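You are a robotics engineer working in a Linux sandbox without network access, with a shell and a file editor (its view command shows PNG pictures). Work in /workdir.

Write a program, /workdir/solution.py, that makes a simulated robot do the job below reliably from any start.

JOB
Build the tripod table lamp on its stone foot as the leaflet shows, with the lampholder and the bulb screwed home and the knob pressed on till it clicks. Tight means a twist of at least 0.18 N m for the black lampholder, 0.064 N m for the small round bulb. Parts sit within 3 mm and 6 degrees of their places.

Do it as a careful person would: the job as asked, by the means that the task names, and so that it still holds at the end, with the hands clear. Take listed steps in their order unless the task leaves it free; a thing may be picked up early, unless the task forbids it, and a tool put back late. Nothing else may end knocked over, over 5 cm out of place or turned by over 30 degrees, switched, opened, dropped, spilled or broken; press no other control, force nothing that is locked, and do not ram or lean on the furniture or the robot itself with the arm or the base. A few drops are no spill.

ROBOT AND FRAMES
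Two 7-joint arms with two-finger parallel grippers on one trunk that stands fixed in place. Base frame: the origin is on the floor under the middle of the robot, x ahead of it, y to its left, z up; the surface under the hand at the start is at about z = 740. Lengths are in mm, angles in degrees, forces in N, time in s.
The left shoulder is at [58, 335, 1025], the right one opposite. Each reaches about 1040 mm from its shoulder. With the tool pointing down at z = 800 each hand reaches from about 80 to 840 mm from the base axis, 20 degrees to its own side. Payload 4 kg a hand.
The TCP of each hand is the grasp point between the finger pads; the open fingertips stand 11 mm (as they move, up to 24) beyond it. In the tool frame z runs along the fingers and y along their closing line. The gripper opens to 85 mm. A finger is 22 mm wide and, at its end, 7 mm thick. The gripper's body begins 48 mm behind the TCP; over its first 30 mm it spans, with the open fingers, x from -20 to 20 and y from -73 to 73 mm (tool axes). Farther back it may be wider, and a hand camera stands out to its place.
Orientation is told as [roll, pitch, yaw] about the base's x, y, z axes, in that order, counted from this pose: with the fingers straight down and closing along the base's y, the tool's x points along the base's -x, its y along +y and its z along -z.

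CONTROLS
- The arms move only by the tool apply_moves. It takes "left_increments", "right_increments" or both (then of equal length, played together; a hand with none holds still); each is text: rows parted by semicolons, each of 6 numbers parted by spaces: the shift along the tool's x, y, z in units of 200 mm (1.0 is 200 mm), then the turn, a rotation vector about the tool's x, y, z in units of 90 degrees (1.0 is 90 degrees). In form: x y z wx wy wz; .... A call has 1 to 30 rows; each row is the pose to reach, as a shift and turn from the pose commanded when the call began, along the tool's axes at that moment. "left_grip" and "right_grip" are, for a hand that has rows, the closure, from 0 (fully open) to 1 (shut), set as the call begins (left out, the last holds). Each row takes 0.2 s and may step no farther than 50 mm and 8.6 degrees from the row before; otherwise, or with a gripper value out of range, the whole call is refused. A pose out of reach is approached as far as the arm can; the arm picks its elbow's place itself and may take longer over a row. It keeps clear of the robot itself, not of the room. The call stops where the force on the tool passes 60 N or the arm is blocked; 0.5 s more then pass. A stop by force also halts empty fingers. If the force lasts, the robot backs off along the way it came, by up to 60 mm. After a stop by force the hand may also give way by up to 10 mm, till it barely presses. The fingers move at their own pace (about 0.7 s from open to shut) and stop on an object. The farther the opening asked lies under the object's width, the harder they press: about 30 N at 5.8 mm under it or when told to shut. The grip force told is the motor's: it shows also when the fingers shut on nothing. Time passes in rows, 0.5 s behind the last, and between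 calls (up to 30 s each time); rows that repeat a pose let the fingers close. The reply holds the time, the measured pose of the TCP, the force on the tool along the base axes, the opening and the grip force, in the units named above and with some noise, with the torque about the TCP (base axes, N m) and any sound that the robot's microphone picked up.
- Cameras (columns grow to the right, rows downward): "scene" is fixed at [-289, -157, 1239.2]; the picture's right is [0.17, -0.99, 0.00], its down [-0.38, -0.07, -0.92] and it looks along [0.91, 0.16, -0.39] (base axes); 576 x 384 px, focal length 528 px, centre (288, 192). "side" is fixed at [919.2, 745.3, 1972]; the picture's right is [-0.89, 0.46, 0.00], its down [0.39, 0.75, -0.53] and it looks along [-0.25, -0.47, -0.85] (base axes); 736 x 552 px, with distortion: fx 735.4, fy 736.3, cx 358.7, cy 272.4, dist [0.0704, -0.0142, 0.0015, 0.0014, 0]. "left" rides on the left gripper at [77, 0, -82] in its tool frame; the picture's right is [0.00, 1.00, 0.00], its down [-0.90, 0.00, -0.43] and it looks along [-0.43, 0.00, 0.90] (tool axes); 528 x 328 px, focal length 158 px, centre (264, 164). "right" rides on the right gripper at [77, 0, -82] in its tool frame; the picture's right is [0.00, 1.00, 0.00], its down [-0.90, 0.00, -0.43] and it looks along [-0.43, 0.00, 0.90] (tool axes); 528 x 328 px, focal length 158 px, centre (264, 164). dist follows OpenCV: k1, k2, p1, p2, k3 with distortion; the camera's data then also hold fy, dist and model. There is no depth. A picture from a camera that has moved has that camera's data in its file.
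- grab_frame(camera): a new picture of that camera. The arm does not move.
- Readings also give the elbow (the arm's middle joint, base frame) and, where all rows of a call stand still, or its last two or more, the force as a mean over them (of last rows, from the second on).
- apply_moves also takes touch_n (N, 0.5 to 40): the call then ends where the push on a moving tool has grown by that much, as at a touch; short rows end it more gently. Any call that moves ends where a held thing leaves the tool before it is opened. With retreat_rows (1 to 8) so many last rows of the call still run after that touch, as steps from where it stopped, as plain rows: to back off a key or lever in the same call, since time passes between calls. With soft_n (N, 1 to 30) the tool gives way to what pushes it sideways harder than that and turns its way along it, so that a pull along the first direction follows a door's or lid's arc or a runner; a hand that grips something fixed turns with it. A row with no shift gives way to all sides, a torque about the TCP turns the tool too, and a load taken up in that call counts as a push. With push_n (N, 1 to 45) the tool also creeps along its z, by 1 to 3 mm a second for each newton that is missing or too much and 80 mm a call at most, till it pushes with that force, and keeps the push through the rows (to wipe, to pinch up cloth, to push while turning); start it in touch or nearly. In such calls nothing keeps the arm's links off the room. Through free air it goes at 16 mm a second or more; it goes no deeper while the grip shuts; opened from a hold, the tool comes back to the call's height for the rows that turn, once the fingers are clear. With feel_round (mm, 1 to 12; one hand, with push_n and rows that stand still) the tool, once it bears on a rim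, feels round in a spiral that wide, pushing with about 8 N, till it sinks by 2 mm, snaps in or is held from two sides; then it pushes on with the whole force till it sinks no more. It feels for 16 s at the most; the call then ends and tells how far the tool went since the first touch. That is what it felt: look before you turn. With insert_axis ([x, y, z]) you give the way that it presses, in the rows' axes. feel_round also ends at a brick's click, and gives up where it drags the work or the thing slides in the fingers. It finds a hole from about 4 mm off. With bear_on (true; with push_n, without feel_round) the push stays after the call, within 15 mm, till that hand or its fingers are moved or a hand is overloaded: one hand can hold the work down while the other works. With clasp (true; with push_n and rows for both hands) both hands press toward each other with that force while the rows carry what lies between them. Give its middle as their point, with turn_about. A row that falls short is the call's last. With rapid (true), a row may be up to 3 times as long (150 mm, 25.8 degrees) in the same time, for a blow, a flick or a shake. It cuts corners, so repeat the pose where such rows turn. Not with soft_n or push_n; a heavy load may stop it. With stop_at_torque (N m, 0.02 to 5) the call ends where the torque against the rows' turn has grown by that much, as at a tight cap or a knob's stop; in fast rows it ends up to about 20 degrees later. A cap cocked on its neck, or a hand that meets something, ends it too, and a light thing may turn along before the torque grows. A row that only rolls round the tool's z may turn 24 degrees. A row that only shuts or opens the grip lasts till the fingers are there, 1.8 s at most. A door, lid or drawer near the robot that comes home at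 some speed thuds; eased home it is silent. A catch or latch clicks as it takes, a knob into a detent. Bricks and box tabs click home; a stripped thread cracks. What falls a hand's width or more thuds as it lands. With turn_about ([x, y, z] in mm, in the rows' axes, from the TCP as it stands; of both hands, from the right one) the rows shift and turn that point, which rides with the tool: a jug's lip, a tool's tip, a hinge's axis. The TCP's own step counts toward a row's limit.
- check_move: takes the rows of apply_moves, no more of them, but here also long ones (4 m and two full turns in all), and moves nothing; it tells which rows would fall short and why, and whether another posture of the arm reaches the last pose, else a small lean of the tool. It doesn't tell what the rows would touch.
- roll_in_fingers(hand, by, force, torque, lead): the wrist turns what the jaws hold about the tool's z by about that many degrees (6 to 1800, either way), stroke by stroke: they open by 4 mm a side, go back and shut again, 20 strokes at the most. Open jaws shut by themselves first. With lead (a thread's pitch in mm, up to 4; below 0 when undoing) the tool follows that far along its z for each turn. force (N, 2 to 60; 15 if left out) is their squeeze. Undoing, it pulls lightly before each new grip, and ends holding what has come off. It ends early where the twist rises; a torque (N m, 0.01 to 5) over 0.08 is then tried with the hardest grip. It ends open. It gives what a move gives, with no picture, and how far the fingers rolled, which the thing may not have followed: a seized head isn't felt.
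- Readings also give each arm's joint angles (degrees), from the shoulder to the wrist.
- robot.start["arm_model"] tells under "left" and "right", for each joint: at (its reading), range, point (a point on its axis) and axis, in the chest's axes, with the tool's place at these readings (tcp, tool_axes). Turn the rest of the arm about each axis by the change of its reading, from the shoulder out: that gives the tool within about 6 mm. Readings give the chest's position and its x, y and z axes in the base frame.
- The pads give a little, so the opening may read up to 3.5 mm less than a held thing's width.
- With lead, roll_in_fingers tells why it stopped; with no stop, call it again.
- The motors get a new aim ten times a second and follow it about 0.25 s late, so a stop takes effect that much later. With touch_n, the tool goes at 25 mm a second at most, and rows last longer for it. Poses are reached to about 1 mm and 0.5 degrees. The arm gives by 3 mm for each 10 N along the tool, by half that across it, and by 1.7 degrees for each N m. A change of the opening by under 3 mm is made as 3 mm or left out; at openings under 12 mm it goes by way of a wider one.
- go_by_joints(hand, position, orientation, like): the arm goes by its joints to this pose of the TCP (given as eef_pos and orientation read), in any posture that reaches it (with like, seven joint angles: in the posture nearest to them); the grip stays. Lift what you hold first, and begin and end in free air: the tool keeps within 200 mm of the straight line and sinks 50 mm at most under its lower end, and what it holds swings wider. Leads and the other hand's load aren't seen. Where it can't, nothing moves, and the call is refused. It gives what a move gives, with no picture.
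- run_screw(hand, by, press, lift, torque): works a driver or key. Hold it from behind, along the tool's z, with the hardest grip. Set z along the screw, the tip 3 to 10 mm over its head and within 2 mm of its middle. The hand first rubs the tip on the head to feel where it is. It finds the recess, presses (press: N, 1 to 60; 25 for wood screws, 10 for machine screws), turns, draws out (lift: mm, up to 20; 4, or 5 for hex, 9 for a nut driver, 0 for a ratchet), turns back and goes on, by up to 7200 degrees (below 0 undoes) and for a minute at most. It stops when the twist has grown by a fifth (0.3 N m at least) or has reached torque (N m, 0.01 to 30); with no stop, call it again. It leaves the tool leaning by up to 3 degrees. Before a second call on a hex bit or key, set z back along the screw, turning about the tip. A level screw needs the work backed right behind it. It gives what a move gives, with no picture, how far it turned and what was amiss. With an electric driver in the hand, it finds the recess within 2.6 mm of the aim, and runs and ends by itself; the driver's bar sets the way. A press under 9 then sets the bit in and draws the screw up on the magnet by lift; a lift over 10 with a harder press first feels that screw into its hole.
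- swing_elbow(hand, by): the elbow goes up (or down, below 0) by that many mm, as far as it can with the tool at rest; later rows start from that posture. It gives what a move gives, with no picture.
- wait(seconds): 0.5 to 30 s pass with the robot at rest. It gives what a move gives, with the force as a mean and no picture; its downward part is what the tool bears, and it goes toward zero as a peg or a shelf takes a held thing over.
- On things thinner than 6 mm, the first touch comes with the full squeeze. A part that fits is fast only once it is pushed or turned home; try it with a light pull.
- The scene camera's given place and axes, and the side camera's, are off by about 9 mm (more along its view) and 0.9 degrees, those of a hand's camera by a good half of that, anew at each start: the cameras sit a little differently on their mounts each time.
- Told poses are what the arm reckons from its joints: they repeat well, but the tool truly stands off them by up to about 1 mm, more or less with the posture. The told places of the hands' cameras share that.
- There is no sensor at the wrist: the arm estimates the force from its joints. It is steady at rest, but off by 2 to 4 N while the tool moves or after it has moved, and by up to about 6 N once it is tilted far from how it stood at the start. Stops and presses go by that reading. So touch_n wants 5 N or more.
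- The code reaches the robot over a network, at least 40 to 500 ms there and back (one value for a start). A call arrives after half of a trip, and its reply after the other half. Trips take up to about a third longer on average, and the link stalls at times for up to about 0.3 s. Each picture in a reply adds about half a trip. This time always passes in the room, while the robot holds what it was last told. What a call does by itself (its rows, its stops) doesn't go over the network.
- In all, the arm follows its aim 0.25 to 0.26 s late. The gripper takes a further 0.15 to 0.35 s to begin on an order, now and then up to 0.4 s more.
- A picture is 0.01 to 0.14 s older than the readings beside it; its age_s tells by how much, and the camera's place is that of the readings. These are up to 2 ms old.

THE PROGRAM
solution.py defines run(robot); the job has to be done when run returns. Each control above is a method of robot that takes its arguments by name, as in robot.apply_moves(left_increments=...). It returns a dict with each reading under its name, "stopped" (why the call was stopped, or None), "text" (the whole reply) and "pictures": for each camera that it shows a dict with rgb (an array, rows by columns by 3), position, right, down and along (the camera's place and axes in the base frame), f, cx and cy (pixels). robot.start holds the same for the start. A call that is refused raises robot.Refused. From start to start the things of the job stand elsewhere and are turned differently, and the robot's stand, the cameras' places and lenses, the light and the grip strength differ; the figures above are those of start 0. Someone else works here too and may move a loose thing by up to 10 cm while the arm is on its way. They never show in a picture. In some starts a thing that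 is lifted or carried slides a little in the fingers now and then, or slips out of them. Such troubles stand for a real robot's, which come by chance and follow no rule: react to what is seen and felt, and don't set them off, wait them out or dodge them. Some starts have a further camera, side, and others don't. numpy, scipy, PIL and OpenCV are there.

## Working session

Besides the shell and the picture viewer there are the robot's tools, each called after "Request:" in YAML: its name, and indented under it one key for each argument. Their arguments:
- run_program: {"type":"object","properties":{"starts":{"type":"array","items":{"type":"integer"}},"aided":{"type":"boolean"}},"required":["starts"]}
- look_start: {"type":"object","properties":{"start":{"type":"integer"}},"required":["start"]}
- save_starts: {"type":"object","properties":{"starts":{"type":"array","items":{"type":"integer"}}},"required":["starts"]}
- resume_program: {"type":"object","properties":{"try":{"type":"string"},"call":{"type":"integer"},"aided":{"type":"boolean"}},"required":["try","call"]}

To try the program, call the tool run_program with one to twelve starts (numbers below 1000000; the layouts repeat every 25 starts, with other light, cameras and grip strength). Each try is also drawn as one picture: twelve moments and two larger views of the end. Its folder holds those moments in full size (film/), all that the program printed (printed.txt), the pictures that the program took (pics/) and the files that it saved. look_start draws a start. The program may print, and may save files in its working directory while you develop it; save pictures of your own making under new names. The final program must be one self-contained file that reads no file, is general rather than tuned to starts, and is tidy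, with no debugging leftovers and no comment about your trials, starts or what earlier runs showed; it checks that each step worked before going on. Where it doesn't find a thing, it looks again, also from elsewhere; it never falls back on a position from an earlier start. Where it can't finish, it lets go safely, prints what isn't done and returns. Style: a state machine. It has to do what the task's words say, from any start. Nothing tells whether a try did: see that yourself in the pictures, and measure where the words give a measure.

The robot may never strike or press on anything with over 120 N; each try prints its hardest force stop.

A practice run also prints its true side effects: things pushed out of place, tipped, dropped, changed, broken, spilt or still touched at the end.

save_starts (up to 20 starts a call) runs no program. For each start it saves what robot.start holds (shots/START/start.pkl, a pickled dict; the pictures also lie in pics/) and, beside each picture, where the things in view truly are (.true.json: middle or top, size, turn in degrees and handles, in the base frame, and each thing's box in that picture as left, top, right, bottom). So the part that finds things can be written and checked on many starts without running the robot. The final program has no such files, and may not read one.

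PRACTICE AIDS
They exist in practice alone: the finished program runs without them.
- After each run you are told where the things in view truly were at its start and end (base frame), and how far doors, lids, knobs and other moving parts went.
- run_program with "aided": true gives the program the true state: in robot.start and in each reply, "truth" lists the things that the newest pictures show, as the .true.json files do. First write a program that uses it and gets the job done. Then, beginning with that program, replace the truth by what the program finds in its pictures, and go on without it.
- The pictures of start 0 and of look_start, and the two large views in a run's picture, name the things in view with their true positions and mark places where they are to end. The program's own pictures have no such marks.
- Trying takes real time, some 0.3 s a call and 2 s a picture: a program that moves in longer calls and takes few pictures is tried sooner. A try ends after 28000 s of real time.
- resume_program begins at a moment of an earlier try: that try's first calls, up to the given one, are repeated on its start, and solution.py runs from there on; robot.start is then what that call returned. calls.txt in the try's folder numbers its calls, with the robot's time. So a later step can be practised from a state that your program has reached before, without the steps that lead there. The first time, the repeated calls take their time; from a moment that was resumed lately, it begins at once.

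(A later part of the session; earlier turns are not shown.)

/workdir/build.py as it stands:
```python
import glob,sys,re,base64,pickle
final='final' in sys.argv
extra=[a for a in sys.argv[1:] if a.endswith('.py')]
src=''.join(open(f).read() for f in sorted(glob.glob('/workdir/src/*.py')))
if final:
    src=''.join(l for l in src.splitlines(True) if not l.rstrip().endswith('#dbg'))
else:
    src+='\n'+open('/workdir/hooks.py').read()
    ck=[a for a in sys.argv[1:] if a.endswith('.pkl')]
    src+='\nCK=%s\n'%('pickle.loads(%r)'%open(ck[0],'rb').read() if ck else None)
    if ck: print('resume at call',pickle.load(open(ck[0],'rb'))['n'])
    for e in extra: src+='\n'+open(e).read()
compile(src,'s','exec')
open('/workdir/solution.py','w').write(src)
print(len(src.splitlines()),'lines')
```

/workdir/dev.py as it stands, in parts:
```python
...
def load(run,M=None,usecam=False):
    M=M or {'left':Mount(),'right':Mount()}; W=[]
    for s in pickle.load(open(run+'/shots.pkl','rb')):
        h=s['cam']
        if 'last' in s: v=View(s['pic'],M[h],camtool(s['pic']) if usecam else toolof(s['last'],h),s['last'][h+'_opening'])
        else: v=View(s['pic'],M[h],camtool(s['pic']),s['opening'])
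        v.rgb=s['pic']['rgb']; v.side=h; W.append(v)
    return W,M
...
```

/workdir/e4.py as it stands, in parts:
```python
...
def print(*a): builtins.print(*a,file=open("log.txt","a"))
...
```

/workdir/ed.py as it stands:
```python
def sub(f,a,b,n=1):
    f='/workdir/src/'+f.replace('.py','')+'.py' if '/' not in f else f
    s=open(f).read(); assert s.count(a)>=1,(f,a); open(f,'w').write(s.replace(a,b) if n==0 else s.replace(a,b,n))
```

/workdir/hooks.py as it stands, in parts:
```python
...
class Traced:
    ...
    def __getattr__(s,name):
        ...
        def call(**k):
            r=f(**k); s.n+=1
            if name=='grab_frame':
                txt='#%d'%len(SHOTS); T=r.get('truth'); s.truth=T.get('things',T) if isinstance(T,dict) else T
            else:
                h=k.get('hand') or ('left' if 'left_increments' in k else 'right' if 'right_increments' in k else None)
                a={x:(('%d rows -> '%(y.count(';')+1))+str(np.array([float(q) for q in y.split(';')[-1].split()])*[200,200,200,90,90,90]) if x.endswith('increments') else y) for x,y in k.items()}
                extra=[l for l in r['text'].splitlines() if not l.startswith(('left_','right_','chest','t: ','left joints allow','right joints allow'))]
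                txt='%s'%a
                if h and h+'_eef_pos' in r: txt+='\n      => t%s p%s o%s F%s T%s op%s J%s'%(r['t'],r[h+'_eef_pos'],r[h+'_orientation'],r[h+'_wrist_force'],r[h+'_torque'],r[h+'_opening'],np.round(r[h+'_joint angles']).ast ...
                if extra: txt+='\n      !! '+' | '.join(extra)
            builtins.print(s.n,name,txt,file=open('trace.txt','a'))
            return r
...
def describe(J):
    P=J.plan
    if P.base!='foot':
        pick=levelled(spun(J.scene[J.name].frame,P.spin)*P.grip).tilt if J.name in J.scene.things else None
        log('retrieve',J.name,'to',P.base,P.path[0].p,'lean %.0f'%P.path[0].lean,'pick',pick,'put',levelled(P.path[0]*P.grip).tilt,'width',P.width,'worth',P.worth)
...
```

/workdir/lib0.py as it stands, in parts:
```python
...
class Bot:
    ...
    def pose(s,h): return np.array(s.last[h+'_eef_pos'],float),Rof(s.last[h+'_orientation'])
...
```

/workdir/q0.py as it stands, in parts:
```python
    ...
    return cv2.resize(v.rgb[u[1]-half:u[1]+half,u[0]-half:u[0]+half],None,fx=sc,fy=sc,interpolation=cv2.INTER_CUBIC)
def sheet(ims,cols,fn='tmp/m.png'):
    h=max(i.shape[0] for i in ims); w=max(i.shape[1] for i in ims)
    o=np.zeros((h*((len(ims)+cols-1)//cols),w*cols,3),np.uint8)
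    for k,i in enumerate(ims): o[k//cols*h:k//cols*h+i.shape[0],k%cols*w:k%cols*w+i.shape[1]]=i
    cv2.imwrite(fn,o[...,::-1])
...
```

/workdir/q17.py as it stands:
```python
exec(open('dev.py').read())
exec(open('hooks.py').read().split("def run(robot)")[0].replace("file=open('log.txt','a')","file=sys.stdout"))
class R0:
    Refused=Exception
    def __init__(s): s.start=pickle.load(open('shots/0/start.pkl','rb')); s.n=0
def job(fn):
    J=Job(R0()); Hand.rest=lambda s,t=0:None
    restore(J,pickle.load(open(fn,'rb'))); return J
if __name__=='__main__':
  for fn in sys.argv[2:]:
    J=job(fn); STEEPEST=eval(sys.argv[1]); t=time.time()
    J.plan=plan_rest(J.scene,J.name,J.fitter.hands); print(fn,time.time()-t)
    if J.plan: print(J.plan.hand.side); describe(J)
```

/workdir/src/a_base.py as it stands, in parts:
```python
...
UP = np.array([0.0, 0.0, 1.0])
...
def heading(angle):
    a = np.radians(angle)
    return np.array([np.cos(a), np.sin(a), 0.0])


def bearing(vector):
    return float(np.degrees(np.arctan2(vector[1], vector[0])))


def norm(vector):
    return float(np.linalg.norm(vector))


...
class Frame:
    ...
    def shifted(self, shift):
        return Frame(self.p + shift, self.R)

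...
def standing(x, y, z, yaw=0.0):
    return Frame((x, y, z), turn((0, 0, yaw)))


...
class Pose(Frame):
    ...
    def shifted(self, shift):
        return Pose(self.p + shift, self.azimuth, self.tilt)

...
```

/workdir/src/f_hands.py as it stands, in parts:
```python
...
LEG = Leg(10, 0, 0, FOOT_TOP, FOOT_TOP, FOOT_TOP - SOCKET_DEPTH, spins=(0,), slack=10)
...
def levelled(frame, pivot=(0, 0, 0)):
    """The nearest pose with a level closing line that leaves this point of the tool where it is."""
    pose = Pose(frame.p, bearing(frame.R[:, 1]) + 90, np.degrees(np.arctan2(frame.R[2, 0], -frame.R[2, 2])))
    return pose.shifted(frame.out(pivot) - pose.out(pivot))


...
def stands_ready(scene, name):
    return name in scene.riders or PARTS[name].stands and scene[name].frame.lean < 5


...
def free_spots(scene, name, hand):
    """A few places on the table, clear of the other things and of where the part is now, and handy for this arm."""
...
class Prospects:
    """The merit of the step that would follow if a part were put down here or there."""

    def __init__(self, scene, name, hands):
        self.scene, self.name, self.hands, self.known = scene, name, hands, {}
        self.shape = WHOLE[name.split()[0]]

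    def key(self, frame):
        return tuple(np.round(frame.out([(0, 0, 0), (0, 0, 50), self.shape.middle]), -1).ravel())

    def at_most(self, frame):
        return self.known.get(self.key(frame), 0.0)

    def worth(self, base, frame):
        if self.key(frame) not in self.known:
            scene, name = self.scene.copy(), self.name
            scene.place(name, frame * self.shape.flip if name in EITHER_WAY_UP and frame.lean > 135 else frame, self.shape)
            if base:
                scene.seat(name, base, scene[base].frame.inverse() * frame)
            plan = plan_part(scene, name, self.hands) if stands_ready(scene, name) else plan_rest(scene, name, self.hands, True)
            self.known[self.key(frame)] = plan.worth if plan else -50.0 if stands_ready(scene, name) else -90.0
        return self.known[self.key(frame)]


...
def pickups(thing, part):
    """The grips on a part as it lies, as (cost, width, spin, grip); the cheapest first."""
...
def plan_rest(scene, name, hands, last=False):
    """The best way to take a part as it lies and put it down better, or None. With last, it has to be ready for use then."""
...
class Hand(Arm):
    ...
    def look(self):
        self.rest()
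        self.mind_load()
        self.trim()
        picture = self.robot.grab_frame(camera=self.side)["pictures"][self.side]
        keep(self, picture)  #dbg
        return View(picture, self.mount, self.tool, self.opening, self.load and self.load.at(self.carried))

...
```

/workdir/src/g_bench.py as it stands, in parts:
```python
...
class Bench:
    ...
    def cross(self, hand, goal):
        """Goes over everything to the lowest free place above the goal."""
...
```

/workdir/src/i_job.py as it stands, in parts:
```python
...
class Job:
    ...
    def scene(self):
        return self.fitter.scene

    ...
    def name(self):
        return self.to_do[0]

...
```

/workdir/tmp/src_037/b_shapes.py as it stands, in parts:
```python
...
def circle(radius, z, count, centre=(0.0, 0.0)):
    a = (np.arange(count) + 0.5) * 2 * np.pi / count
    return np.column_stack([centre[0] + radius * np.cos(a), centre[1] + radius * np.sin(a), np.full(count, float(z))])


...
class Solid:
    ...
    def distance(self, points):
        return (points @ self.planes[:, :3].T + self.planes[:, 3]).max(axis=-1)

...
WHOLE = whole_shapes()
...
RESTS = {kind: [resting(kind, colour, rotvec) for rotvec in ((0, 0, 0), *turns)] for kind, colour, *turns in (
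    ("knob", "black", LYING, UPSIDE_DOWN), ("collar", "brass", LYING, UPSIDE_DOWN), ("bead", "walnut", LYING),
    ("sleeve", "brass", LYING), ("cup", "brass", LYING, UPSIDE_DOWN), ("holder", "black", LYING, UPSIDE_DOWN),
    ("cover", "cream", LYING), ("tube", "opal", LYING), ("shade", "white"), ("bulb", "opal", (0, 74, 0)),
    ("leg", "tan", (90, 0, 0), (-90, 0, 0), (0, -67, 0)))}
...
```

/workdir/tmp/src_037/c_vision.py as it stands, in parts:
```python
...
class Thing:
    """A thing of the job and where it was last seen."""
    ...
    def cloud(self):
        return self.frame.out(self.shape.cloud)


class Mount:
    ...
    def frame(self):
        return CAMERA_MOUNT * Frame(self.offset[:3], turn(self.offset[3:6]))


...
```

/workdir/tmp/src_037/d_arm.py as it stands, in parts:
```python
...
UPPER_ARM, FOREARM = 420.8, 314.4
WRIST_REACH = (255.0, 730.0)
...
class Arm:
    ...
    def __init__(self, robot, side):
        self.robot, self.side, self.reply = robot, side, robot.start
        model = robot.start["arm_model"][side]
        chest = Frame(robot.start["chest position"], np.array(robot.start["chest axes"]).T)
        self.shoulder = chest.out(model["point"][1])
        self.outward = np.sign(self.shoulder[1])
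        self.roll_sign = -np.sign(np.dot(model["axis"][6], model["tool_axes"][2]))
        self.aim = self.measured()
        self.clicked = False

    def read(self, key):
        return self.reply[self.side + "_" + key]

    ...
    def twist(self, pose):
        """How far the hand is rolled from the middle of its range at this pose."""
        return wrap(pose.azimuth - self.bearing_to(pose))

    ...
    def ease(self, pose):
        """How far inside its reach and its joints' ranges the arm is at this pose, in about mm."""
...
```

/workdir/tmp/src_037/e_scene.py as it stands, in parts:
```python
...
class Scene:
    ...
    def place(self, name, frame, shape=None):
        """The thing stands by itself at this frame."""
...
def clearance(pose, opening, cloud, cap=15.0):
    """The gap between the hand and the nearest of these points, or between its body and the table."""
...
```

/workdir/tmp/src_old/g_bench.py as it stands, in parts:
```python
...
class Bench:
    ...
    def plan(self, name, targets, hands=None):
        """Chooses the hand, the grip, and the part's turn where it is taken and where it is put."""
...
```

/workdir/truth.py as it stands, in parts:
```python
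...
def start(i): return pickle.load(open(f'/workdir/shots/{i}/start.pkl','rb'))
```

```bash
cd /workdir && cat > q19.py <<'EOF'
exec(open('q17.py').read().split("if __name__")[0])
import glob
J=job(sorted(glob.glob('runs/039_start215/ck_*choose*'))[-1]); sc=J.scene; name=J.name; hands=J.fitter.hands
print({k:np.round(t.frame.p[:2]).tolist() for k,t in sc.things.items() if k not in sc.riders})
P=Prospects(sc,name,hands); rest=RESTS['leg'][1][1]
for h in hands:
    for spot in free_spots(sc,name,h):
        t=time.time(); print(h.side,spot[:2],[int(P.worth(None,standing(*spot,yaw)*rest)) for yaw in range(0,360,20)],'%.1f'%(time.time()-t))
for spot in [(300,150),(450,200),(500,250),(400,-300),(700,-250),(850,100)]:
    print(spot,-sc.ground.distance(np.r_[spot,900]),[int(P.worth(None,standing(*spot,740,yaw)*rest)) for yaw in range(0,360,20)])
EOF
python3 q19.py
```

```text
{'foot': [631.0, -62.0], 'leaflet': [865.0, -128.0], 'shade': [555.0, -231.0], 'board': [443.0, -54.0], 'rack': [682.0, 138.0], 'tube': [593.0, 43.0], 'cup': [782.0, 230.0], 'collar': [880.0, -22.0], 'leg 2': [692.0, 53.0]}
left [840.6  132.66] [-90, -90, -90, -90, -90, -90, -90, -90, -90, -90, -24, -90, -90, -90, -90, -90, -90, -90] 2.2
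left [780.6  -32.34] [-90, -90, -90, -90, -90, -90, -90, -90, -90, -90, -90, -90, -90, -90, -90, -90, -90, -90] 2.2
left [885.6   72.66] [-90, -90, -90, -90, -90, -90, -90, -90, -90, -90, -90, -30, -90, -90, -90, -90, -90, -90] 2.2
left [ 765.6  -107.34] [-90, -90, -90, -90, -90, -90, -90, -90, -90, -90, -90, -90, -90, -90, -90, -90, -90, -90] 2.3
right [780.6  -92.34] [-90, -90, -90, -90, -90, -90, -90, -90, -90, -90, -90, -90, -90, -90, -90, -90, -90, -90] 2.3
right [ 660.6  -332.34] [-90, -90, -90, -90, -90, -90, -90, -90, -90, -90, -90, -90, -90, -90, -90, -90, -90, -90] 2.3
right [885.6   72.66] [-90, -90, -90, -90, -90, -90, -90, -90, -90, -90, -90, -30, -90, -90, -90, -90, -90, -90] 0.0
right [840.6  132.66] [-90, -90, -90, -90, -90, -90, -90, -90, -90, -90, -24, -90, -90, -90, -90, -90, -90, -90] 0.0
(300, 150) -168.4049 [-90, -90, -90, -90, -90, -90, -90, -90, -90, -90, -90, -90, -90, -90, -90, -90, -90, -90]
(450, 200) -115.11009999999999 [-33, -90, -90, -90, -90, -90, -29, -25, -29, -90, -90, -90, -90, -90, -90, -90, -90, -90]
(500, 250) -128.8451 [-28, -90, -90, -90, -90, -90, -90, -24, -24, -28, -90, -90, -90, -90, -90, -90, -90, -90]
(400, -300) -88.1592 [-90, -90, -90, -90, -90, -90, -90, -90, -90, -90, -90, -90, -90, -90, -90, -90, -90, -90]
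(700, -250) 105.86420000000001 [-90, -90, -90, -90, -90, -90, -90, -90, -90, -26, -90, -90, -90, -90, -90, -90, -90, -90]
(850, 100) 65.54939999999999 [-90, -90, -90, -90, -90, -90, -90, -90, -90, -90, -24, -90, -90, -90, -90, -90, -90, -90]
```

```bash
cd /workdir && python3 - <<'EOF'
from ed import sub
sub('f_hands','len(spots) < 4 and all(norm(places[k] - spot) > 70 for spot in spots)','len(spots) < 9 and all(norm(places[k] - spot) > 55 for spot in spots)')
sub('f_hands','for yaw in range(0, 360, 20)]','for yaw in range(0, 360, 12)]')
EOF
python3 q17.py "(-42,67)" runs/039_start215/ck_395* runs/037_start215/ck_283* $(ls runs/037_start2{12,19,23}/ck_*choose_{leg1,leg2,leg3,knob,cover,bulb}.pkl 2>/dev/null | python3 -c "
import sys,pickle
for l in sys.stdin:
    d=pickle.load(open(l.strip(),'rb')); n=d['plain']['to_do'][0]
    if n not in d['riders'] and d['things'][n][1][2,2]<0.9: print(l.strip())")
```

```text
Still running in the background as job /tmp/bash_jobs.1000/d4fa87c137c2 (pid 11908).
```

```bash
cat /tmp/bash_jobs.1000/d4fa87c137c2/stdout; sleep 120; cat /tmp/bash_jobs.1000/d4fa87c137c2/stdout
```

```text
runs/039_start215/ck_395_choose_leg2.pkl 18.488213062286377
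left
[18|0] retrieve leg 2 to None [738.69  11.39 745.  ] lean 90 pick 25.00 put 25.00 width 11 worth -138.70
runs/037_start215/ck_283_choose_leg2.pkl 12.632099628448486
right
[31|0] retrieve leg 2 to None [ 723.86 -113.27  752.56] lean 113 pick 22.00 put 22.00 width 10 worth -143.39
runs/037_start212/ck_262_choose_leg2.pkl 8.672739744186401
right
[39|0] retrieve leg 2 to None [461.54 -24.   745.  ] lean 90 pick 15.00 put 15.00 width 12 worth -56.99
runs/037_start212/ck_318_choose_leg2.pkl 0.38030457496643066
left
[40|0] retrieve leg 2 to rack [ 20.45 -42.     7.8 ] lean 0 pick 55.00 put -35.00 width 12 worth -30.83
runs/037_start219/ck_1116_choose_cover.pkl 383.98504734039307
right
[424|0] retrieve cover to None [396.96  52.96 756.18] lean 90 pick 15.00 put 15.00 width 32 worth -53.98
runs/037_start219/ck_116_choose_knob.pkl 158.6124246120453
left
[582|0] retrieve knob to None [585.47 524.53 750.69] lean 90 pick -5.00 put -5.00 width 22 worth -53.97
runs/037_start219/ck_1173_choose_cover.pkl 3.784863233566284
left
[586|0] retrieve cover to None [583.96 396.82 772.  ] lean 180 pick -25.00 put 65.00 width 33 worth -13.59
runs/037_start219/ck_173_choose_knob.pkl 2.4184062480926514
left
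[589|0] retrieve knob to None [584.73 516.59 740.  ] lean 0 pick -35.00 put 55.00 width 22 worth -18.59
runs/037_start219/ck_453_choose_leg3.pkl 47.583513021469116
left
[636|0] retrieve leg 3 to None [550.16 712.73 745.  ] lean 90 pick 5.00 put 5.00 width 12 worth -50.15
runs/037_start219/ck_509_choose_leg3.pkl 0.4170827865600586
left
[637|0] retrieve leg 3 to rack [20.45 42.    7.8 ] lean 0 pick 55.00 put -35.00 width 12 worth -18.46
runs/037_start223/ck_1025_choose_bulb.pkl 1.490304946899414
right
[638|0] retrieve bulb to None [441.12 -82.14 740.  ] lean 0 pick 39.00 put -35.00 width 39 worth -5.03
runs/037_start223/ck_195_choose_leg1.pkl 13.280306577682495
right
[651|0] retrieve leg 1 to None [ 657.83 -339.7   745.  ] lean 90 pick 5.00 put 5.00 width 12 worth -52.00
runs/037_start223/ck_251_choose_leg1.pkl 0.25266218185424805
right
[652|0] retrieve leg 1 to rack [ 20.45 -42.     7.8 ] lean 0 pick 55.00 put -35.00 width 12 worth -21.27
runs/037_start223/ck_967_choose_bulb.pkl 0.6966004371643066
```

```bash
cd /workdir && python3 - <<'EOF'
from ed import sub
sub('f_hands','len(spots) < 9 and all(norm(places[k] - spot) > 55 for spot in spots)','len(spots) < 4 and all(norm(places[k] - spot) > 70 for spot in spots)')
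sub('f_hands','for yaw in range(0, 360, 12)]','for yaw in range(0, 360, 20)]')
sub('f_hands','itertools.product(range(5, 360, 10), (0, 180))','itertools.product(range(5, 365, 5 if part is LEG else 10), (0, 180))')
EOF
timeout 280 python3 q17.py "(-42,67)" runs/039_start215/ck_395* runs/039_start215/ck_342*  runs/037_start212/ck_262* & timeout 280 python3 q19.py; wait; python3 - <<'EOF'
import pickle
s=pickle.load(open('/workdir/shots/0/start.pkl','rb')); print(s['arm_model']['left']['range'])
EOF
```

```text
runs/039_start215/ck_395_choose_leg2.pkl 17.24482011795044
left
[17|0] retrieve leg 2 to None [728.26  -1.86 745.  ] lean 90 pick 20.00 put 20.00 width 11 worth -138.47
runs/039_start215/ck_342_choose_leg2.pkl 10.689987897872925
right
[27|0] retrieve leg 2 to None [ 723.4  -111.97  752.56] lean 113 pick 27.00 put 27.00 width 10 worth -143.17
runs/037_start212/ck_262_choose_leg2.pkl 8.008731603622437
right
[35|0] retrieve leg 2 to None [459.29 -20.42 745.  ] lean 90 pick 15.00 put 15.00 width 12 worth -56.48
{'foot': [631.0, -62.0], 'leaflet': [865.0, -128.0], 'shade': [555.0, -231.0], 'board': [443.0, -54.0], 'rack': [682.0, 138.0], 'tube': [593.0, 43.0], 'cup': [782.0, 230.0], 'collar': [880.0, -22.0], 'leg 2': [692.0, 53.0]}
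left [840.6  132.66] [-90, -90, -90, -90, -90, -90, -90, -90, -90, -90, -23, -90, -90, -90, -90, -90, -90, -90] 3.8
left [780.6  -32.34] [-90, -90, -90, -90, -90, -90, -90, -90, -90, -90, -90, -90, -90, -90, -90, -90, -90, -90] 3.7
left [885.6   72.66] [-90, -90, -90, -90, -90, -90, -90, -90, -90, -90, -90, -30, -90, -90, -90, -90, -90, -90] 3.8
left [ 765.6  -107.34] [-90, -90, -90, -90, -90, -90, -90, -90, -90, -90, -90, -90, -90, -90, -90, -90, -90, -90] 3.8
right [780.6  -92.34] [-90, -90, -90, -90, -90, -90, -90, -90, -90, -90, -90, -90, -90, -90, -90, -90, -90, -90] 3.7
right [ 660.6  -332.34] [-90, -90, -90, -90, -90, -90, -90, -90, -90, -90, -90, -90, -90, -90, -90, -90, -90, -90] 3.9
right [885.6   72.66] [-90, -90, -90, -90, -90, -90, -90, -90, -90, -90, -90, -30, -90, -90, -90, -90, -90, -90] 0.0
right [840.6  132.66] [-90, -90, -90, -90, -90, -90, -90, -90, -90, -90, -23, -90, -90, -90, -90, -90, -90, -90] 0.0
(300, 150) -168.4049 [-90, -90, -90, -90, -90, -90, -90, -90, -90, -90, -90, -90, -90, -90, -90, -90, -90, -90]
(450, 200) -115.11009999999999 [-33, -90, -90, -90, -90, -90, -29, -25, -28, -90, -90, -90, -90, -90, -90, -90, -90, -90]
(500, 250) -128.8451 [-26, -90, -90, -90, -90, -90, -90, -24, -22, -28, -90, -90, -90, -90, -90, -90, -90, -90]
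(400, -300) -88.1592 [-90, -90, -90, -90, -90, -90, -90, -90, -90, -90, -90, -90, -90, -90, -90, -90, -90, -90]
(700, -250) 105.86420000000001 [-90, -90, -90, -90, -90, -90, -90, -90, -90, -24, -90, -90, -90, -90, -90, -90, -90, -90]
(850, 100) 65.54939999999999 [-90, -90, -90, -90, -90, -90, -90, -90, -90, -90, -22, -90, -90, -90, -90, -90, -90, -90]
[[-175.0, 175.0], [-126.0, 126.0], [-175.0, 175.0], [2.0, 145.0], [-175.0, 175.0], [-117.0, 117.0], [-175.0, 175.0]]
```

```bash
cd /workdir && python3 - <<'EOF'
from ed import sub
sub('f_hands','itertools.product(range(5, 365, 5 if part is LEG else 10), (0, 180))','itertools.product(range(5, 360, 10), (0, 180))')
sub('d_arm','''        self.clicked = False

    def read''','''        self.clicked = self.supple = False

    def read''')
sub('d_arm','''"""How far inside its reach and its joints' ranges the arm is at this pose, in about mm."""''','''"""How far inside its reach and its joints' ranges the arm is at this pose, in about mm.

        The wrist has to bend down; that of an arm that is told to be supple may bend aside instead.
        """''')
sub('d_arm','''        return min(WRIST_REACH[1] - span, span - WRIST_REACH[0], 3 * (114 - bend), 3 * (bend_down - 5),''','''        flex = max(bend_down - 5, min(bend - 25, bend_down + 25, 5)) if self.supple else bend_down - 5
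        return min(WRIST_REACH[1] - span, span - WRIST_REACH[0], 3 * (114 - bend), 3 * flex,''')
sub('i_job','''            plan = plan_rest(scene, self.name, hands) or plan
''','''            plan = plan_rest(scene, self.name, hands) or plan
        if not ready and (not plan or plan.worth < DEAD_END) and not hands[0].supple:
            self.limber(True)
            return self.choose
''')
sub('i_job','''    def survey(self):
        self.fitter.survey()''','''    def limber(self, supple):
        for hand in self.fitter.hands:
            hand.supple = supple

    def survey(self):
        self.fitter.survey()''')
sub('i_job','''        self.failures, self.tidied = 0, False
''','''        self.failures, self.tidied = 0, False
        self.limber(False)
''')
sub('i_job','POOR = -32.0','POOR, DEAD_END = -32.0, -120.0  # merits of plans')
EOF
sed -i 's/restore(J,pickle.load(open(fn,.rb.))); return J/restore(J,pickle.load(open(fn,"rb"))); J.limber(bool(os.environ.get("SUP"))); return J/' q17.py
export SUP=1; timeout 280 python3 q17.py "(-42,67)" runs/039_start215/ck_395* runs/039_start215/ck_342*  runs/037_start212/ck_262* & timeout 280 python3 q19.py; wait;  python3 q17.py "(-55,85)" runs/039_start215/ck_342* runs/037_start215/ck_283*
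```

```text
runs/039_start215/ck_395_choose_leg2.pkl 8.567436456680298
left
[8|0] retrieve leg 2 to None [741.85  14.21 745.  ] lean 90 pick 25.00 put 25.00 width 11 worth -138.83
runs/039_start215/ck_342_choose_leg2.pkl 5.073666095733643
right
[13|0] retrieve leg 2 to None [ 723.4  -111.97  752.56] lean 113 pick 22.00 put 22.00 width 10 worth -143.90
runs/037_start212/ck_262_choose_leg2.pkl 4.212843656539917
right
[17|0] retrieve leg 2 to None [459.29 -20.42 745.  ] lean 90 pick 15.00 put 15.00 width 12 worth -56.53
{'foot': [631.0, -62.0], 'leaflet': [865.0, -128.0], 'shade': [555.0, -231.0], 'board': [443.0, -54.0], 'rack': [682.0, 138.0], 'tube': [593.0, 43.0], 'cup': [782.0, 230.0], 'collar': [880.0, -22.0], 'leg 2': [692.0, 53.0]}
left [840.6  132.66] [-90, -90, -90, -90, -90, -90, -90, -90, -90, -90, -24, -26, -35, -90, -90, -90, -90, -90] 2.0
left [780.6  -32.34] [-90, -90, -90, -90, -90, -90, -90, -90, -90, -90, -90, -90, -90, -90, -90, -90, -90, -90] 1.9
left [885.6   72.66] [-90, -90, -90, -90, -90, -90, -90, -90, -90, -90, -90, -24, -90, -90, -37, -90, -90, -90] 1.9
left [ 765.6  -107.34] [-90, -90, -90, -90, -90, -90, -90, -90, -90, -90, -90, -90, -90, -90, -90, -90, -90, -90] 1.9
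right [780.6  -92.34] [-90, -90, -90, -90, -90, -90, -90, -90, -90, -90, -90, -90, -90, -90, -90, -90, -90, -90] 1.9
right [ 660.6  -332.34] [-90, -90, -90, -90, -90, -90, -90, -90, -90, -90, -90, -90, -90, -90, -90, -90, -90, -90] 2.0
right [885.6   72.66] [-90, -90, -90, -90, -90, -90, -90, -90, -90, -90, -90, -24, -90, -90, -37, -90, -90, -90] 0.0
right [840.6  132.66] [-90, -90, -90, -90, -90, -90, -90, -90, -90, -90, -24, -26, -35, -90, -90, -90, -90, -90] 0.0
(300, 150) -168.4049 [-90, -90, -90, -90, -90, -90, -90, -90, -90, -90, -90, -90, -90, -90, -90, -90, -90, -90]
(450, 200) -115.11009999999999 [-33, -90, -90, -90, -90, -90, -29, -25, -29, -90, -90, -90, -90, -90, -90, -90, -90, -90]
(500, 250) -128.8451 [-28, -90, -90, -90, -90, -90, -90, -24, -24, -28, -90, -90, -90, -90, -90, -90, -90, -90]
(400, -300) -88.1592 [-90, -90, -90, -90, -90, -90, -90, -90, -90, -90, -90, -90, -90, -90, -90, -90, -90, -90]
(700, -250) 105.86420000000001 [-90, -90, -90, -90, -90, -90, -90, -90, -90, -26, -90, -90, -90, -90, -90, -90, -90, -90]
(850, 100) 65.54939999999999 [-90, -90, -90, -90, -90, -90, -90, -90, -90, -90, -24, -24, -90, -90, -90, -90, -90, -90]
runs/039_start215/ck_342_choose_leg2.pkl 7.694260597229004
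right
[7|0] retrieve leg 2 to None [ 723.4  -111.97  752.56] lean 113 pick 22.00 put 22.00 width 10 worth -143.90
runs/037_start215/ck_283_choose_leg2.pkl 6.88908839225769
right
[14|0] retrieve leg 2 to None [ 722.54 -109.26  752.56] lean 113 pick 22.00 put 22.00 width 10 worth -143.41
```

```bash
cd /workdir && cat > q20.py <<'EOF'
exec(open('q17.py').read().split("if __name__")[0])
import glob
J=job(sorted(glob.glob('runs/039_start215/ck_*choose*'))[-1]); sc=J.scene; name=J.name; hands=J.fitter.hands; cloud=sc.cloud([name])
rest=RESTS['leg'][1][1]; h=hands[0]
def parts(s,pose):
        wrist = s.wrist(pose); span = norm(wrist)
        corner = np.arccos(np.clip((span ** 2 + FOREARM ** 2 - UPPER_ARM ** 2) / (2 * span * FOREARM), -1, 1))
        slope = np.arcsin(wrist[2] / span) - corner
        forearm = heading(bearing(wrist)) * np.cos(slope) + UP * np.sin(slope)
        x, y, z = pose.R.T; hinge = np.cross(z, forearm)
        return np.round([span,np.degrees(np.arccos(np.clip(forearm @ z, -1, 1))),np.degrees(np.arctan2(hinge @ heading(bearing(wrist) - 90), forearm @ z)),np.degrees(np.arctan2(hinge @ x, hinge @ y)),s.twist(pose)]).astype(int)
for spot in ((780,-32),(500,250)):
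  for yaw in range(0,360,30):
    t=Thing(name,standing(*spot,740,yaw)*rest,WHOLE['leg'])
    for cost,width,spin,g in pickups(t,LEG):
        p=levelled(t.frame*g)
        if width==12 and abs(p.tilt-55)<1 and (p.R[:,2]@t.frame.R[:,2])<0: print(spot,yaw,int(p.azimuth),'span,bend,down,roll,twist',parts(h,p),'ease %.0f clear %.1f'%(h.ease(p),clearance(p,21,cloud)))
EOF
SUP=1 python3 q20.py
```

```text
(780, -32) 0 90 span,bend,down,roll,twist [ 984  121  130 -123  134] ease -254 clear -33.3
(780, -32) 30 120 span,bend,down,roll,twist [1086  135  138 -147  157] ease -356 clear -46.8
(780, -32) 60 150 span,bend,down,roll,twist [1130  141  141 -178  179] ease -400 clear -48.1
(780, -32) 90 180 span,bend,down,roll,twist [1113  136  139  150 -160] ease -383 clear -25.7
(780, -32) 120 210 span,bend,down,roll,twist [1036  124  132  126 -137] ease -306 clear 0.9
(780, -32) 150 240 span,bend,down,roll,twist [ 909  106  115  108 -114] ease -179 clear 15.0
(780, -32) 180 270 span,bend,down,roll,twist [749  83  78  93 -86] ease -19 clear 13.9
(780, -32) 210 -59 span,bend,down,roll,twist [592  40  -2 130 -52] ease 15 clear -30.9
(780, -32) 240 -30 span,bend,down,roll,twist [502  31 -31 174  -7] ease -32 clear -26.7
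(780, -32) 270 0 span,bend,down,roll,twist [ 538   36  -17 -147   41] ease 15 clear -20.9
(780, -32) 300 30 span,bend,down,roll,twist [ 675   63   41 -115   79] ease 55 clear -23.8
(780, -32) 330 59 span,bend,down,roll,twist [ 839  102  110 -106  109] ease -109 clear -21.3
(500, 250) 0 90 span,bend,down,roll,twist [ 589   84   83 -153  134] ease 10 clear 15.0
(500, 250) 30 120 span,bend,down,roll,twist [ 696  111  113 -154  152] ease 8 clear -34.0
(500, 250) 60 150 span,bend,down,roll,twist [ 759  138  138 -166  170] ease -71 clear -11.9
(500, 250) 90 180 span,bend,down,roll,twist [ 772  138  139  168 -172] ease -73 clear 15.0
(500, 250) 120 210 span,bend,down,roll,twist [ 735  130  134  146 -154] ease -49 clear 15.0
(500, 250) 150 240 span,bend,down,roll,twist [ 650   95   96  148 -136] ease 20 clear 15.0
(500, 250) 180 270 span,bend,down,roll,twist [ 525   70   60  154 -117] ease 8 clear 15.0
(500, 250) 210 -59 span,bend,down,roll,twist [371  55   7 178 -94] ease -39 clear 15.0
(500, 250) 240 -30 span,bend,down,roll,twist [ 216   78  -73 -150  -57] ease -145 clear 15.0
(500, 250) 270 0 span,bend,down,roll,twist [ 162  111 -113  154   27] ease -264 clear 15.0
(500, 250) 300 30 span,bend,down,roll,twist [287  58 -22 162  85] ease -8 clear 15.0
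(500, 250) 330 59 span,bend,down,roll,twist [ 447   62   44 -164  113] ease -13 clear 15.0
```

```bash
cd /workdir && cp tmp/src_037/d_arm.py src/d_arm.py && python3 - <<'EOF'
from ed import sub
sub('i_job','''        if not ready and (not plan or plan.worth < DEAD_END) and not hands[0].supple:
            self.limber(True)
            return self.choose
''','')
sub('i_job','''    def limber(self, supple):
        for hand in self.fitter.hands:
            hand.supple = supple

''','')
sub('i_job','''        self.limber(False)
''','')
sub('i_job','POOR, DEAD_END = -32.0, -120.0  # merits of plans','POOR = -32.0')
EOF
sed -i 's/ J.limber(bool(os.environ.get("SUP")));//' q17.py; cat > q21.py <<'EOF'
import pickle,numpy as np,cv2,json,glob
from scipy.spatial import ConvexHull
ims=[]
for n in range(25):
    s=pickle.load(open('shots/%d/start.pkl'%n,'rb')); p=s['pictures']['scene']
    xs=np.arange(1300,0,-5.); ys=np.arange(1100,-900,-5.)
    X,Y=np.meshgrid(xs,ys,indexing='ij'); P=np.dstack([X,Y,np.full(X.shape,740.)])-p['position']
    R=np.array([p['right'],p['down'],p['along']]); L=P@R.T
    u=(L[...,0]/L[...,2]*p['f']+p['cx']).astype(np.float32); v=(L[...,1]/L[...,2]*p['f']+p['cy']).astype(np.float32)
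    im=cv2.remap(p['rgb'],u,v,cv2.INTER_LINEAR)
    for h in('left','right'):
        q=s[h+'_eef_pos']; cv2.circle(im,(int((1100-q[1])/5),int((1300-q[0])/5)),4,(255,0,0),-1)
    cv2.putText(im,str(n),(2,14),0,.5,(255,255,0),1); ims.append(im)
o=np.vstack([np.hstack(ims[i:i+5]) for i in range(0,25,5)]); cv2.imwrite('tmp/m.png',cv2.resize(o,None,fx=.85,fy=.85,interpolation=cv2.INTER_AREA)[...,::-1])
EOF
python3 q21.py
```

```text
(no output)
```

View /workdir/tmp/m.png

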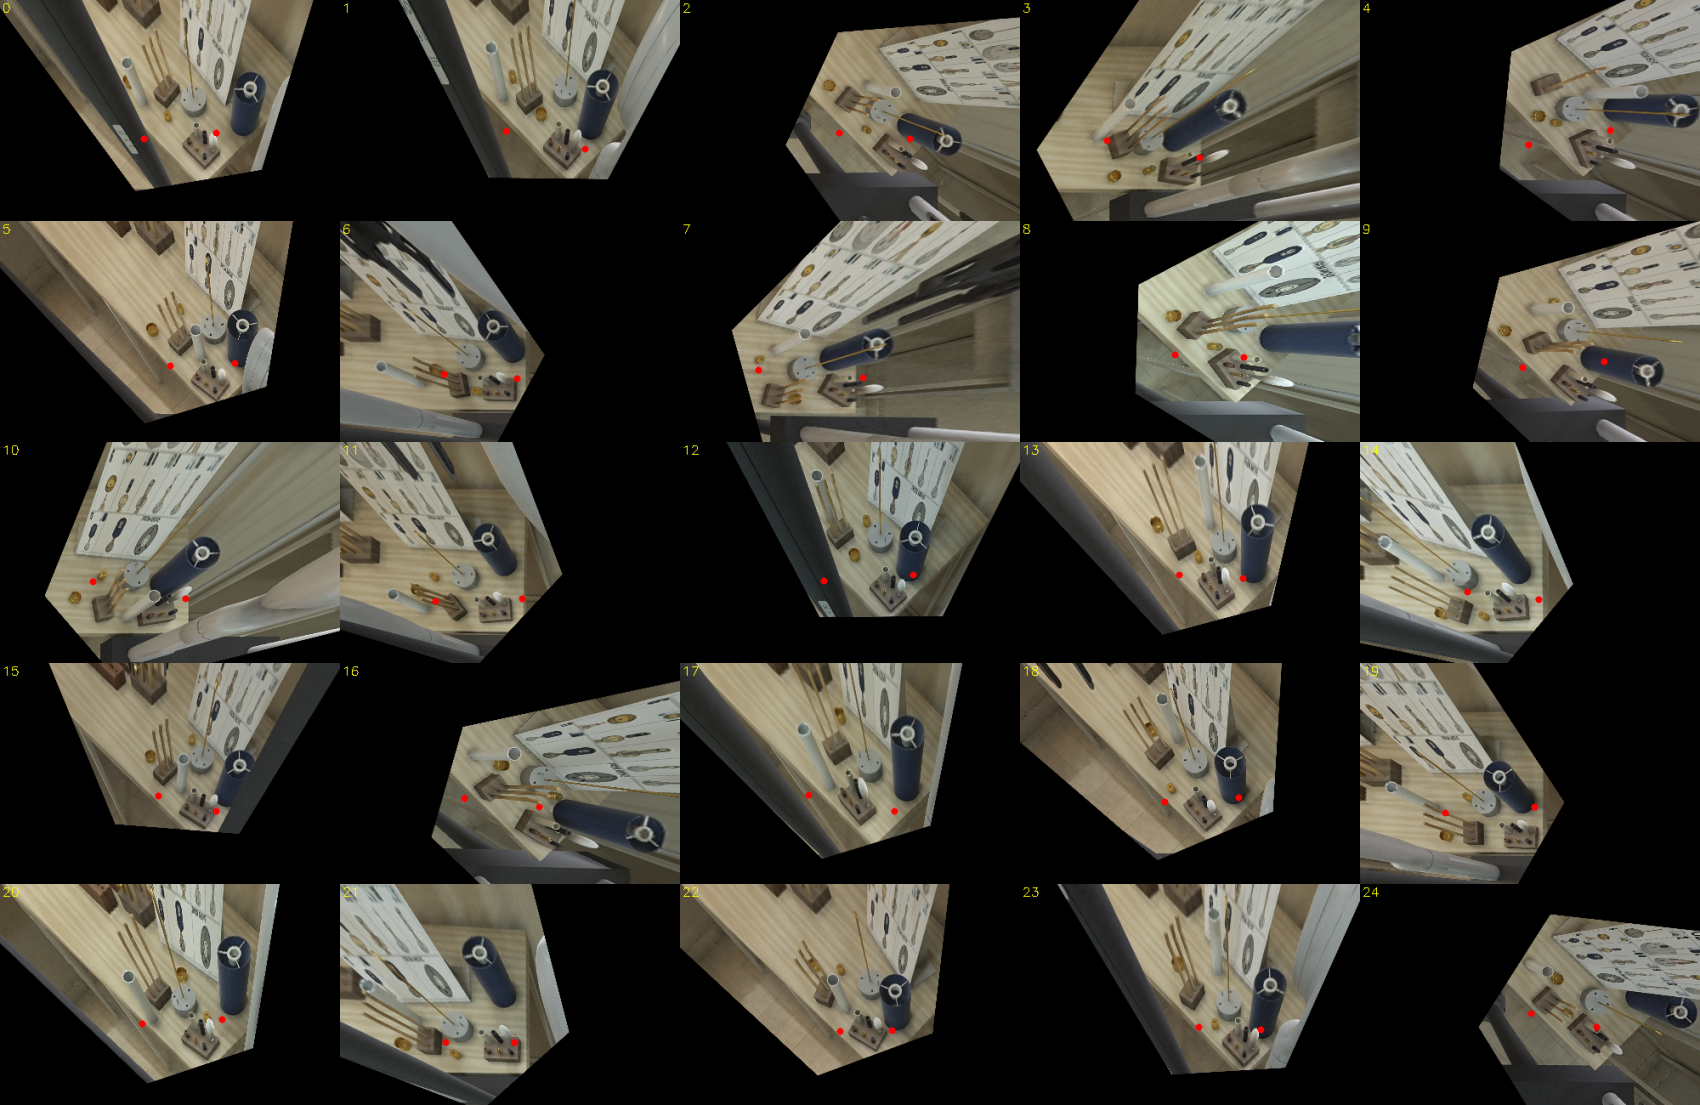

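```bash
cd /workdir && python3 - <<'EOF'
from ed import sub
sub('f_hands','''    """The merit of the step that would follow if a part were put down here or there."""''','''    """The merit of the step that would follow if a part were put down here or there; where there is none, chance picks the place."""''')
sub('f_hands','''        self.shape = WHOLE[name.split()[0]]

    def key''','''        self.shape, self.random = WHOLE[name.split()[0]], np.random.default_rng(int(100 * norm(scene[name].frame.p)))

    def key''')
sub('f_hands','''            self.known[self.key(frame)] = plan.worth if plan else -50.0 if stands_ready(scene, name) else -90.0
''','''            self.known[self.key(frame)] = plan.worth if plan else -50.0 if stands_ready(scene, name) else self.random.uniform(-150, -90)
''')
EOF
cat > q22.py <<'EOF'
exec(open('q17.py').read().split("if __name__")[0])
for seed in eval(sys.argv[2]):
  J=job(sys.argv[1]); sc=J.scene; sc.place(J.name,sc[J.name].frame.shifted((seed*0.3,0,0))); print('--')
  for k in range(8):
    J.plan=plan_rest(sc,J.name,J.fitter.hands)
    if not J.plan: print('none'); break
    describe(J)
    if J.plan.base: break
    sc.place(J.name,J.plan.path[0])
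EOF
timeout 500 python3 q22.py runs/039_start215/ck_395* "[0,1]" > tmp/a.txt & timeout 500 python3 q22.py runs/039_start215/ck_395* "[2,3]"; wait; cat tmp/a.txt
```

```text
--
[10|0] retrieve leg 2 to None [760.1   24.66 745.  ] lean 90 pick 25.00 put 25.00 width 11 worth -140.64
[11|0] retrieve leg 2 to None [816.85 149.21 745.  ] lean 90 pick 35.00 put 35.00 width 11 worth -146.78
[13|0] retrieve leg 2 to None [726.85  59.21 745.  ] lean 90 pick 25.00 put 25.00 width 11 worth -142.46
[16|0] retrieve leg 2 to None [726.85 -60.79 745.  ] lean 90 pick 25.00 put 25.00 width 11 worth -140.40
[20|0] retrieve leg 2 to None [870.99  98.4  745.  ] lean 90 pick 55.00 put 55.00 width 12 worth -143.50
[22|0] retrieve leg 2 to None [760.1   -5.34 745.  ] lean 90 pick 35.00 put 35.00 width 11 worth -151.66
[23|0] retrieve leg 2 to None [870.99  98.4  745.  ] lean 90 pick 35.00 put 35.00 width 11 worth -141.12
[24|0] retrieve leg 2 to None [760.1   -5.34 745.  ] lean 90 pick 35.00 put 35.00 width 11 worth -151.66
--
[33|0] retrieve leg 2 to None [833.26 103.14 745.  ] lean 90 pick 35.00 put 35.00 width 11 worth -144.77
[34|0] retrieve leg 2 to None [726.85  59.21 745.  ] lean 90 pick 35.00 put 35.00 width 11 worth -145.49
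[37|0] retrieve leg 2 to None [726.85 -60.79 745.  ] lean 90 pick 25.00 put 25.00 width 11 worth -140.40
[42|0] retrieve leg 2 to None [870.99  98.4  745.  ] lean 90 pick 55.00 put 55.00 width 12 worth -143.50
[43|0] retrieve leg 2 to None [760.1   -5.34 745.  ] lean 90 pick 35.00 put 35.00 width 11 worth -151.66
[44|0] retrieve leg 2 to None [870.99  98.4  745.  ] lean 90 pick 35.00 put 35.00 width 11 worth -141.12
[45|0] retrieve leg 2 to None [760.1   -5.34 745.  ] lean 90 pick 35.00 put 35.00 width 11 worth -151.66
[47|0] retrieve leg 2 to None [870.99  98.4  745.  ] lean 90 pick 35.00 put 35.00 width 11 worth -141.12
--
[9|0] retrieve leg 2 to None [760.1   24.66 745.  ] lean 90 pick 25.00 put 25.00 width 11 worth -141.26
[11|0] retrieve leg 2 to None [816.85 149.21 745.  ] lean 90 pick 35.00 put 35.00 width 11 worth -146.78
[13|0] retrieve leg 2 to None [726.85  59.21 745.  ] lean 90 pick 25.00 put 25.00 width 11 worth -142.46
[16|0] retrieve leg 2 to None [726.85 -60.79 745.  ] lean 90 pick 25.00 put 25.00 width 11 worth -140.40
[20|0] retrieve leg 2 to None [870.99  98.4  745.  ] lean 90 pick 55.00 put 55.00 width 12 worth -143.50
[22|0] retrieve leg 2 to None [760.1   -5.34 745.  ] lean 90 pick 35.00 put 35.00 width 11 worth -151.66
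[23|0] retrieve leg 2 to None [870.99  98.4  745.  ] lean 90 pick 35.00 put 35.00 width 11 worth -141.12
[24|0] retrieve leg 2 to None [760.1   -5.34 745.  ] lean 90 pick 35.00 put 35.00 width 11 worth -151.66
--
[33|0] retrieve leg 2 to None [760.1   24.66 745.  ] lean 90 pick 25.00 put 25.00 width 11 worth -142.93
[35|0] retrieve leg 2 to None [816.85 149.21 745.  ] lean 90 pick 35.00 put 35.00 width 11 worth -146.78
[37|0] retrieve leg 2 to None [726.85  59.21 745.  ] lean 90 pick 25.00 put 25.00 width 11 worth -142.46
[40|0] retrieve leg 2 to None [726.85 -60.79 745.  ] lean 90 pick 25.00 put 25.00 width 11 worth -140.40
[44|0] retrieve leg 2 to None [870.99  98.4  745.  ] lean 90 pick 55.00 put 55.00 width 12 worth -143.50
[45|0] retrieve leg 2 to None [760.1   -5.34 745.  ] lean 90 pick 35.00 put 35.00 width 11 worth -151.66
[47|0] retrieve leg 2 to None [870.99  98.4  745.  ] lean 90 pick 35.00 put 35.00 width 11 worth -141.12
[48|0] retrieve leg 2 to None [760.1   -5.34 745.  ] lean 90 pick 35.00 put 35.00 width 11 worth -151.66
```

```bash
cd /workdir && rm -rf tmp/src_040 && cp -r src tmp/src_040 && python3 build.py
```

```text
2634 lines
```

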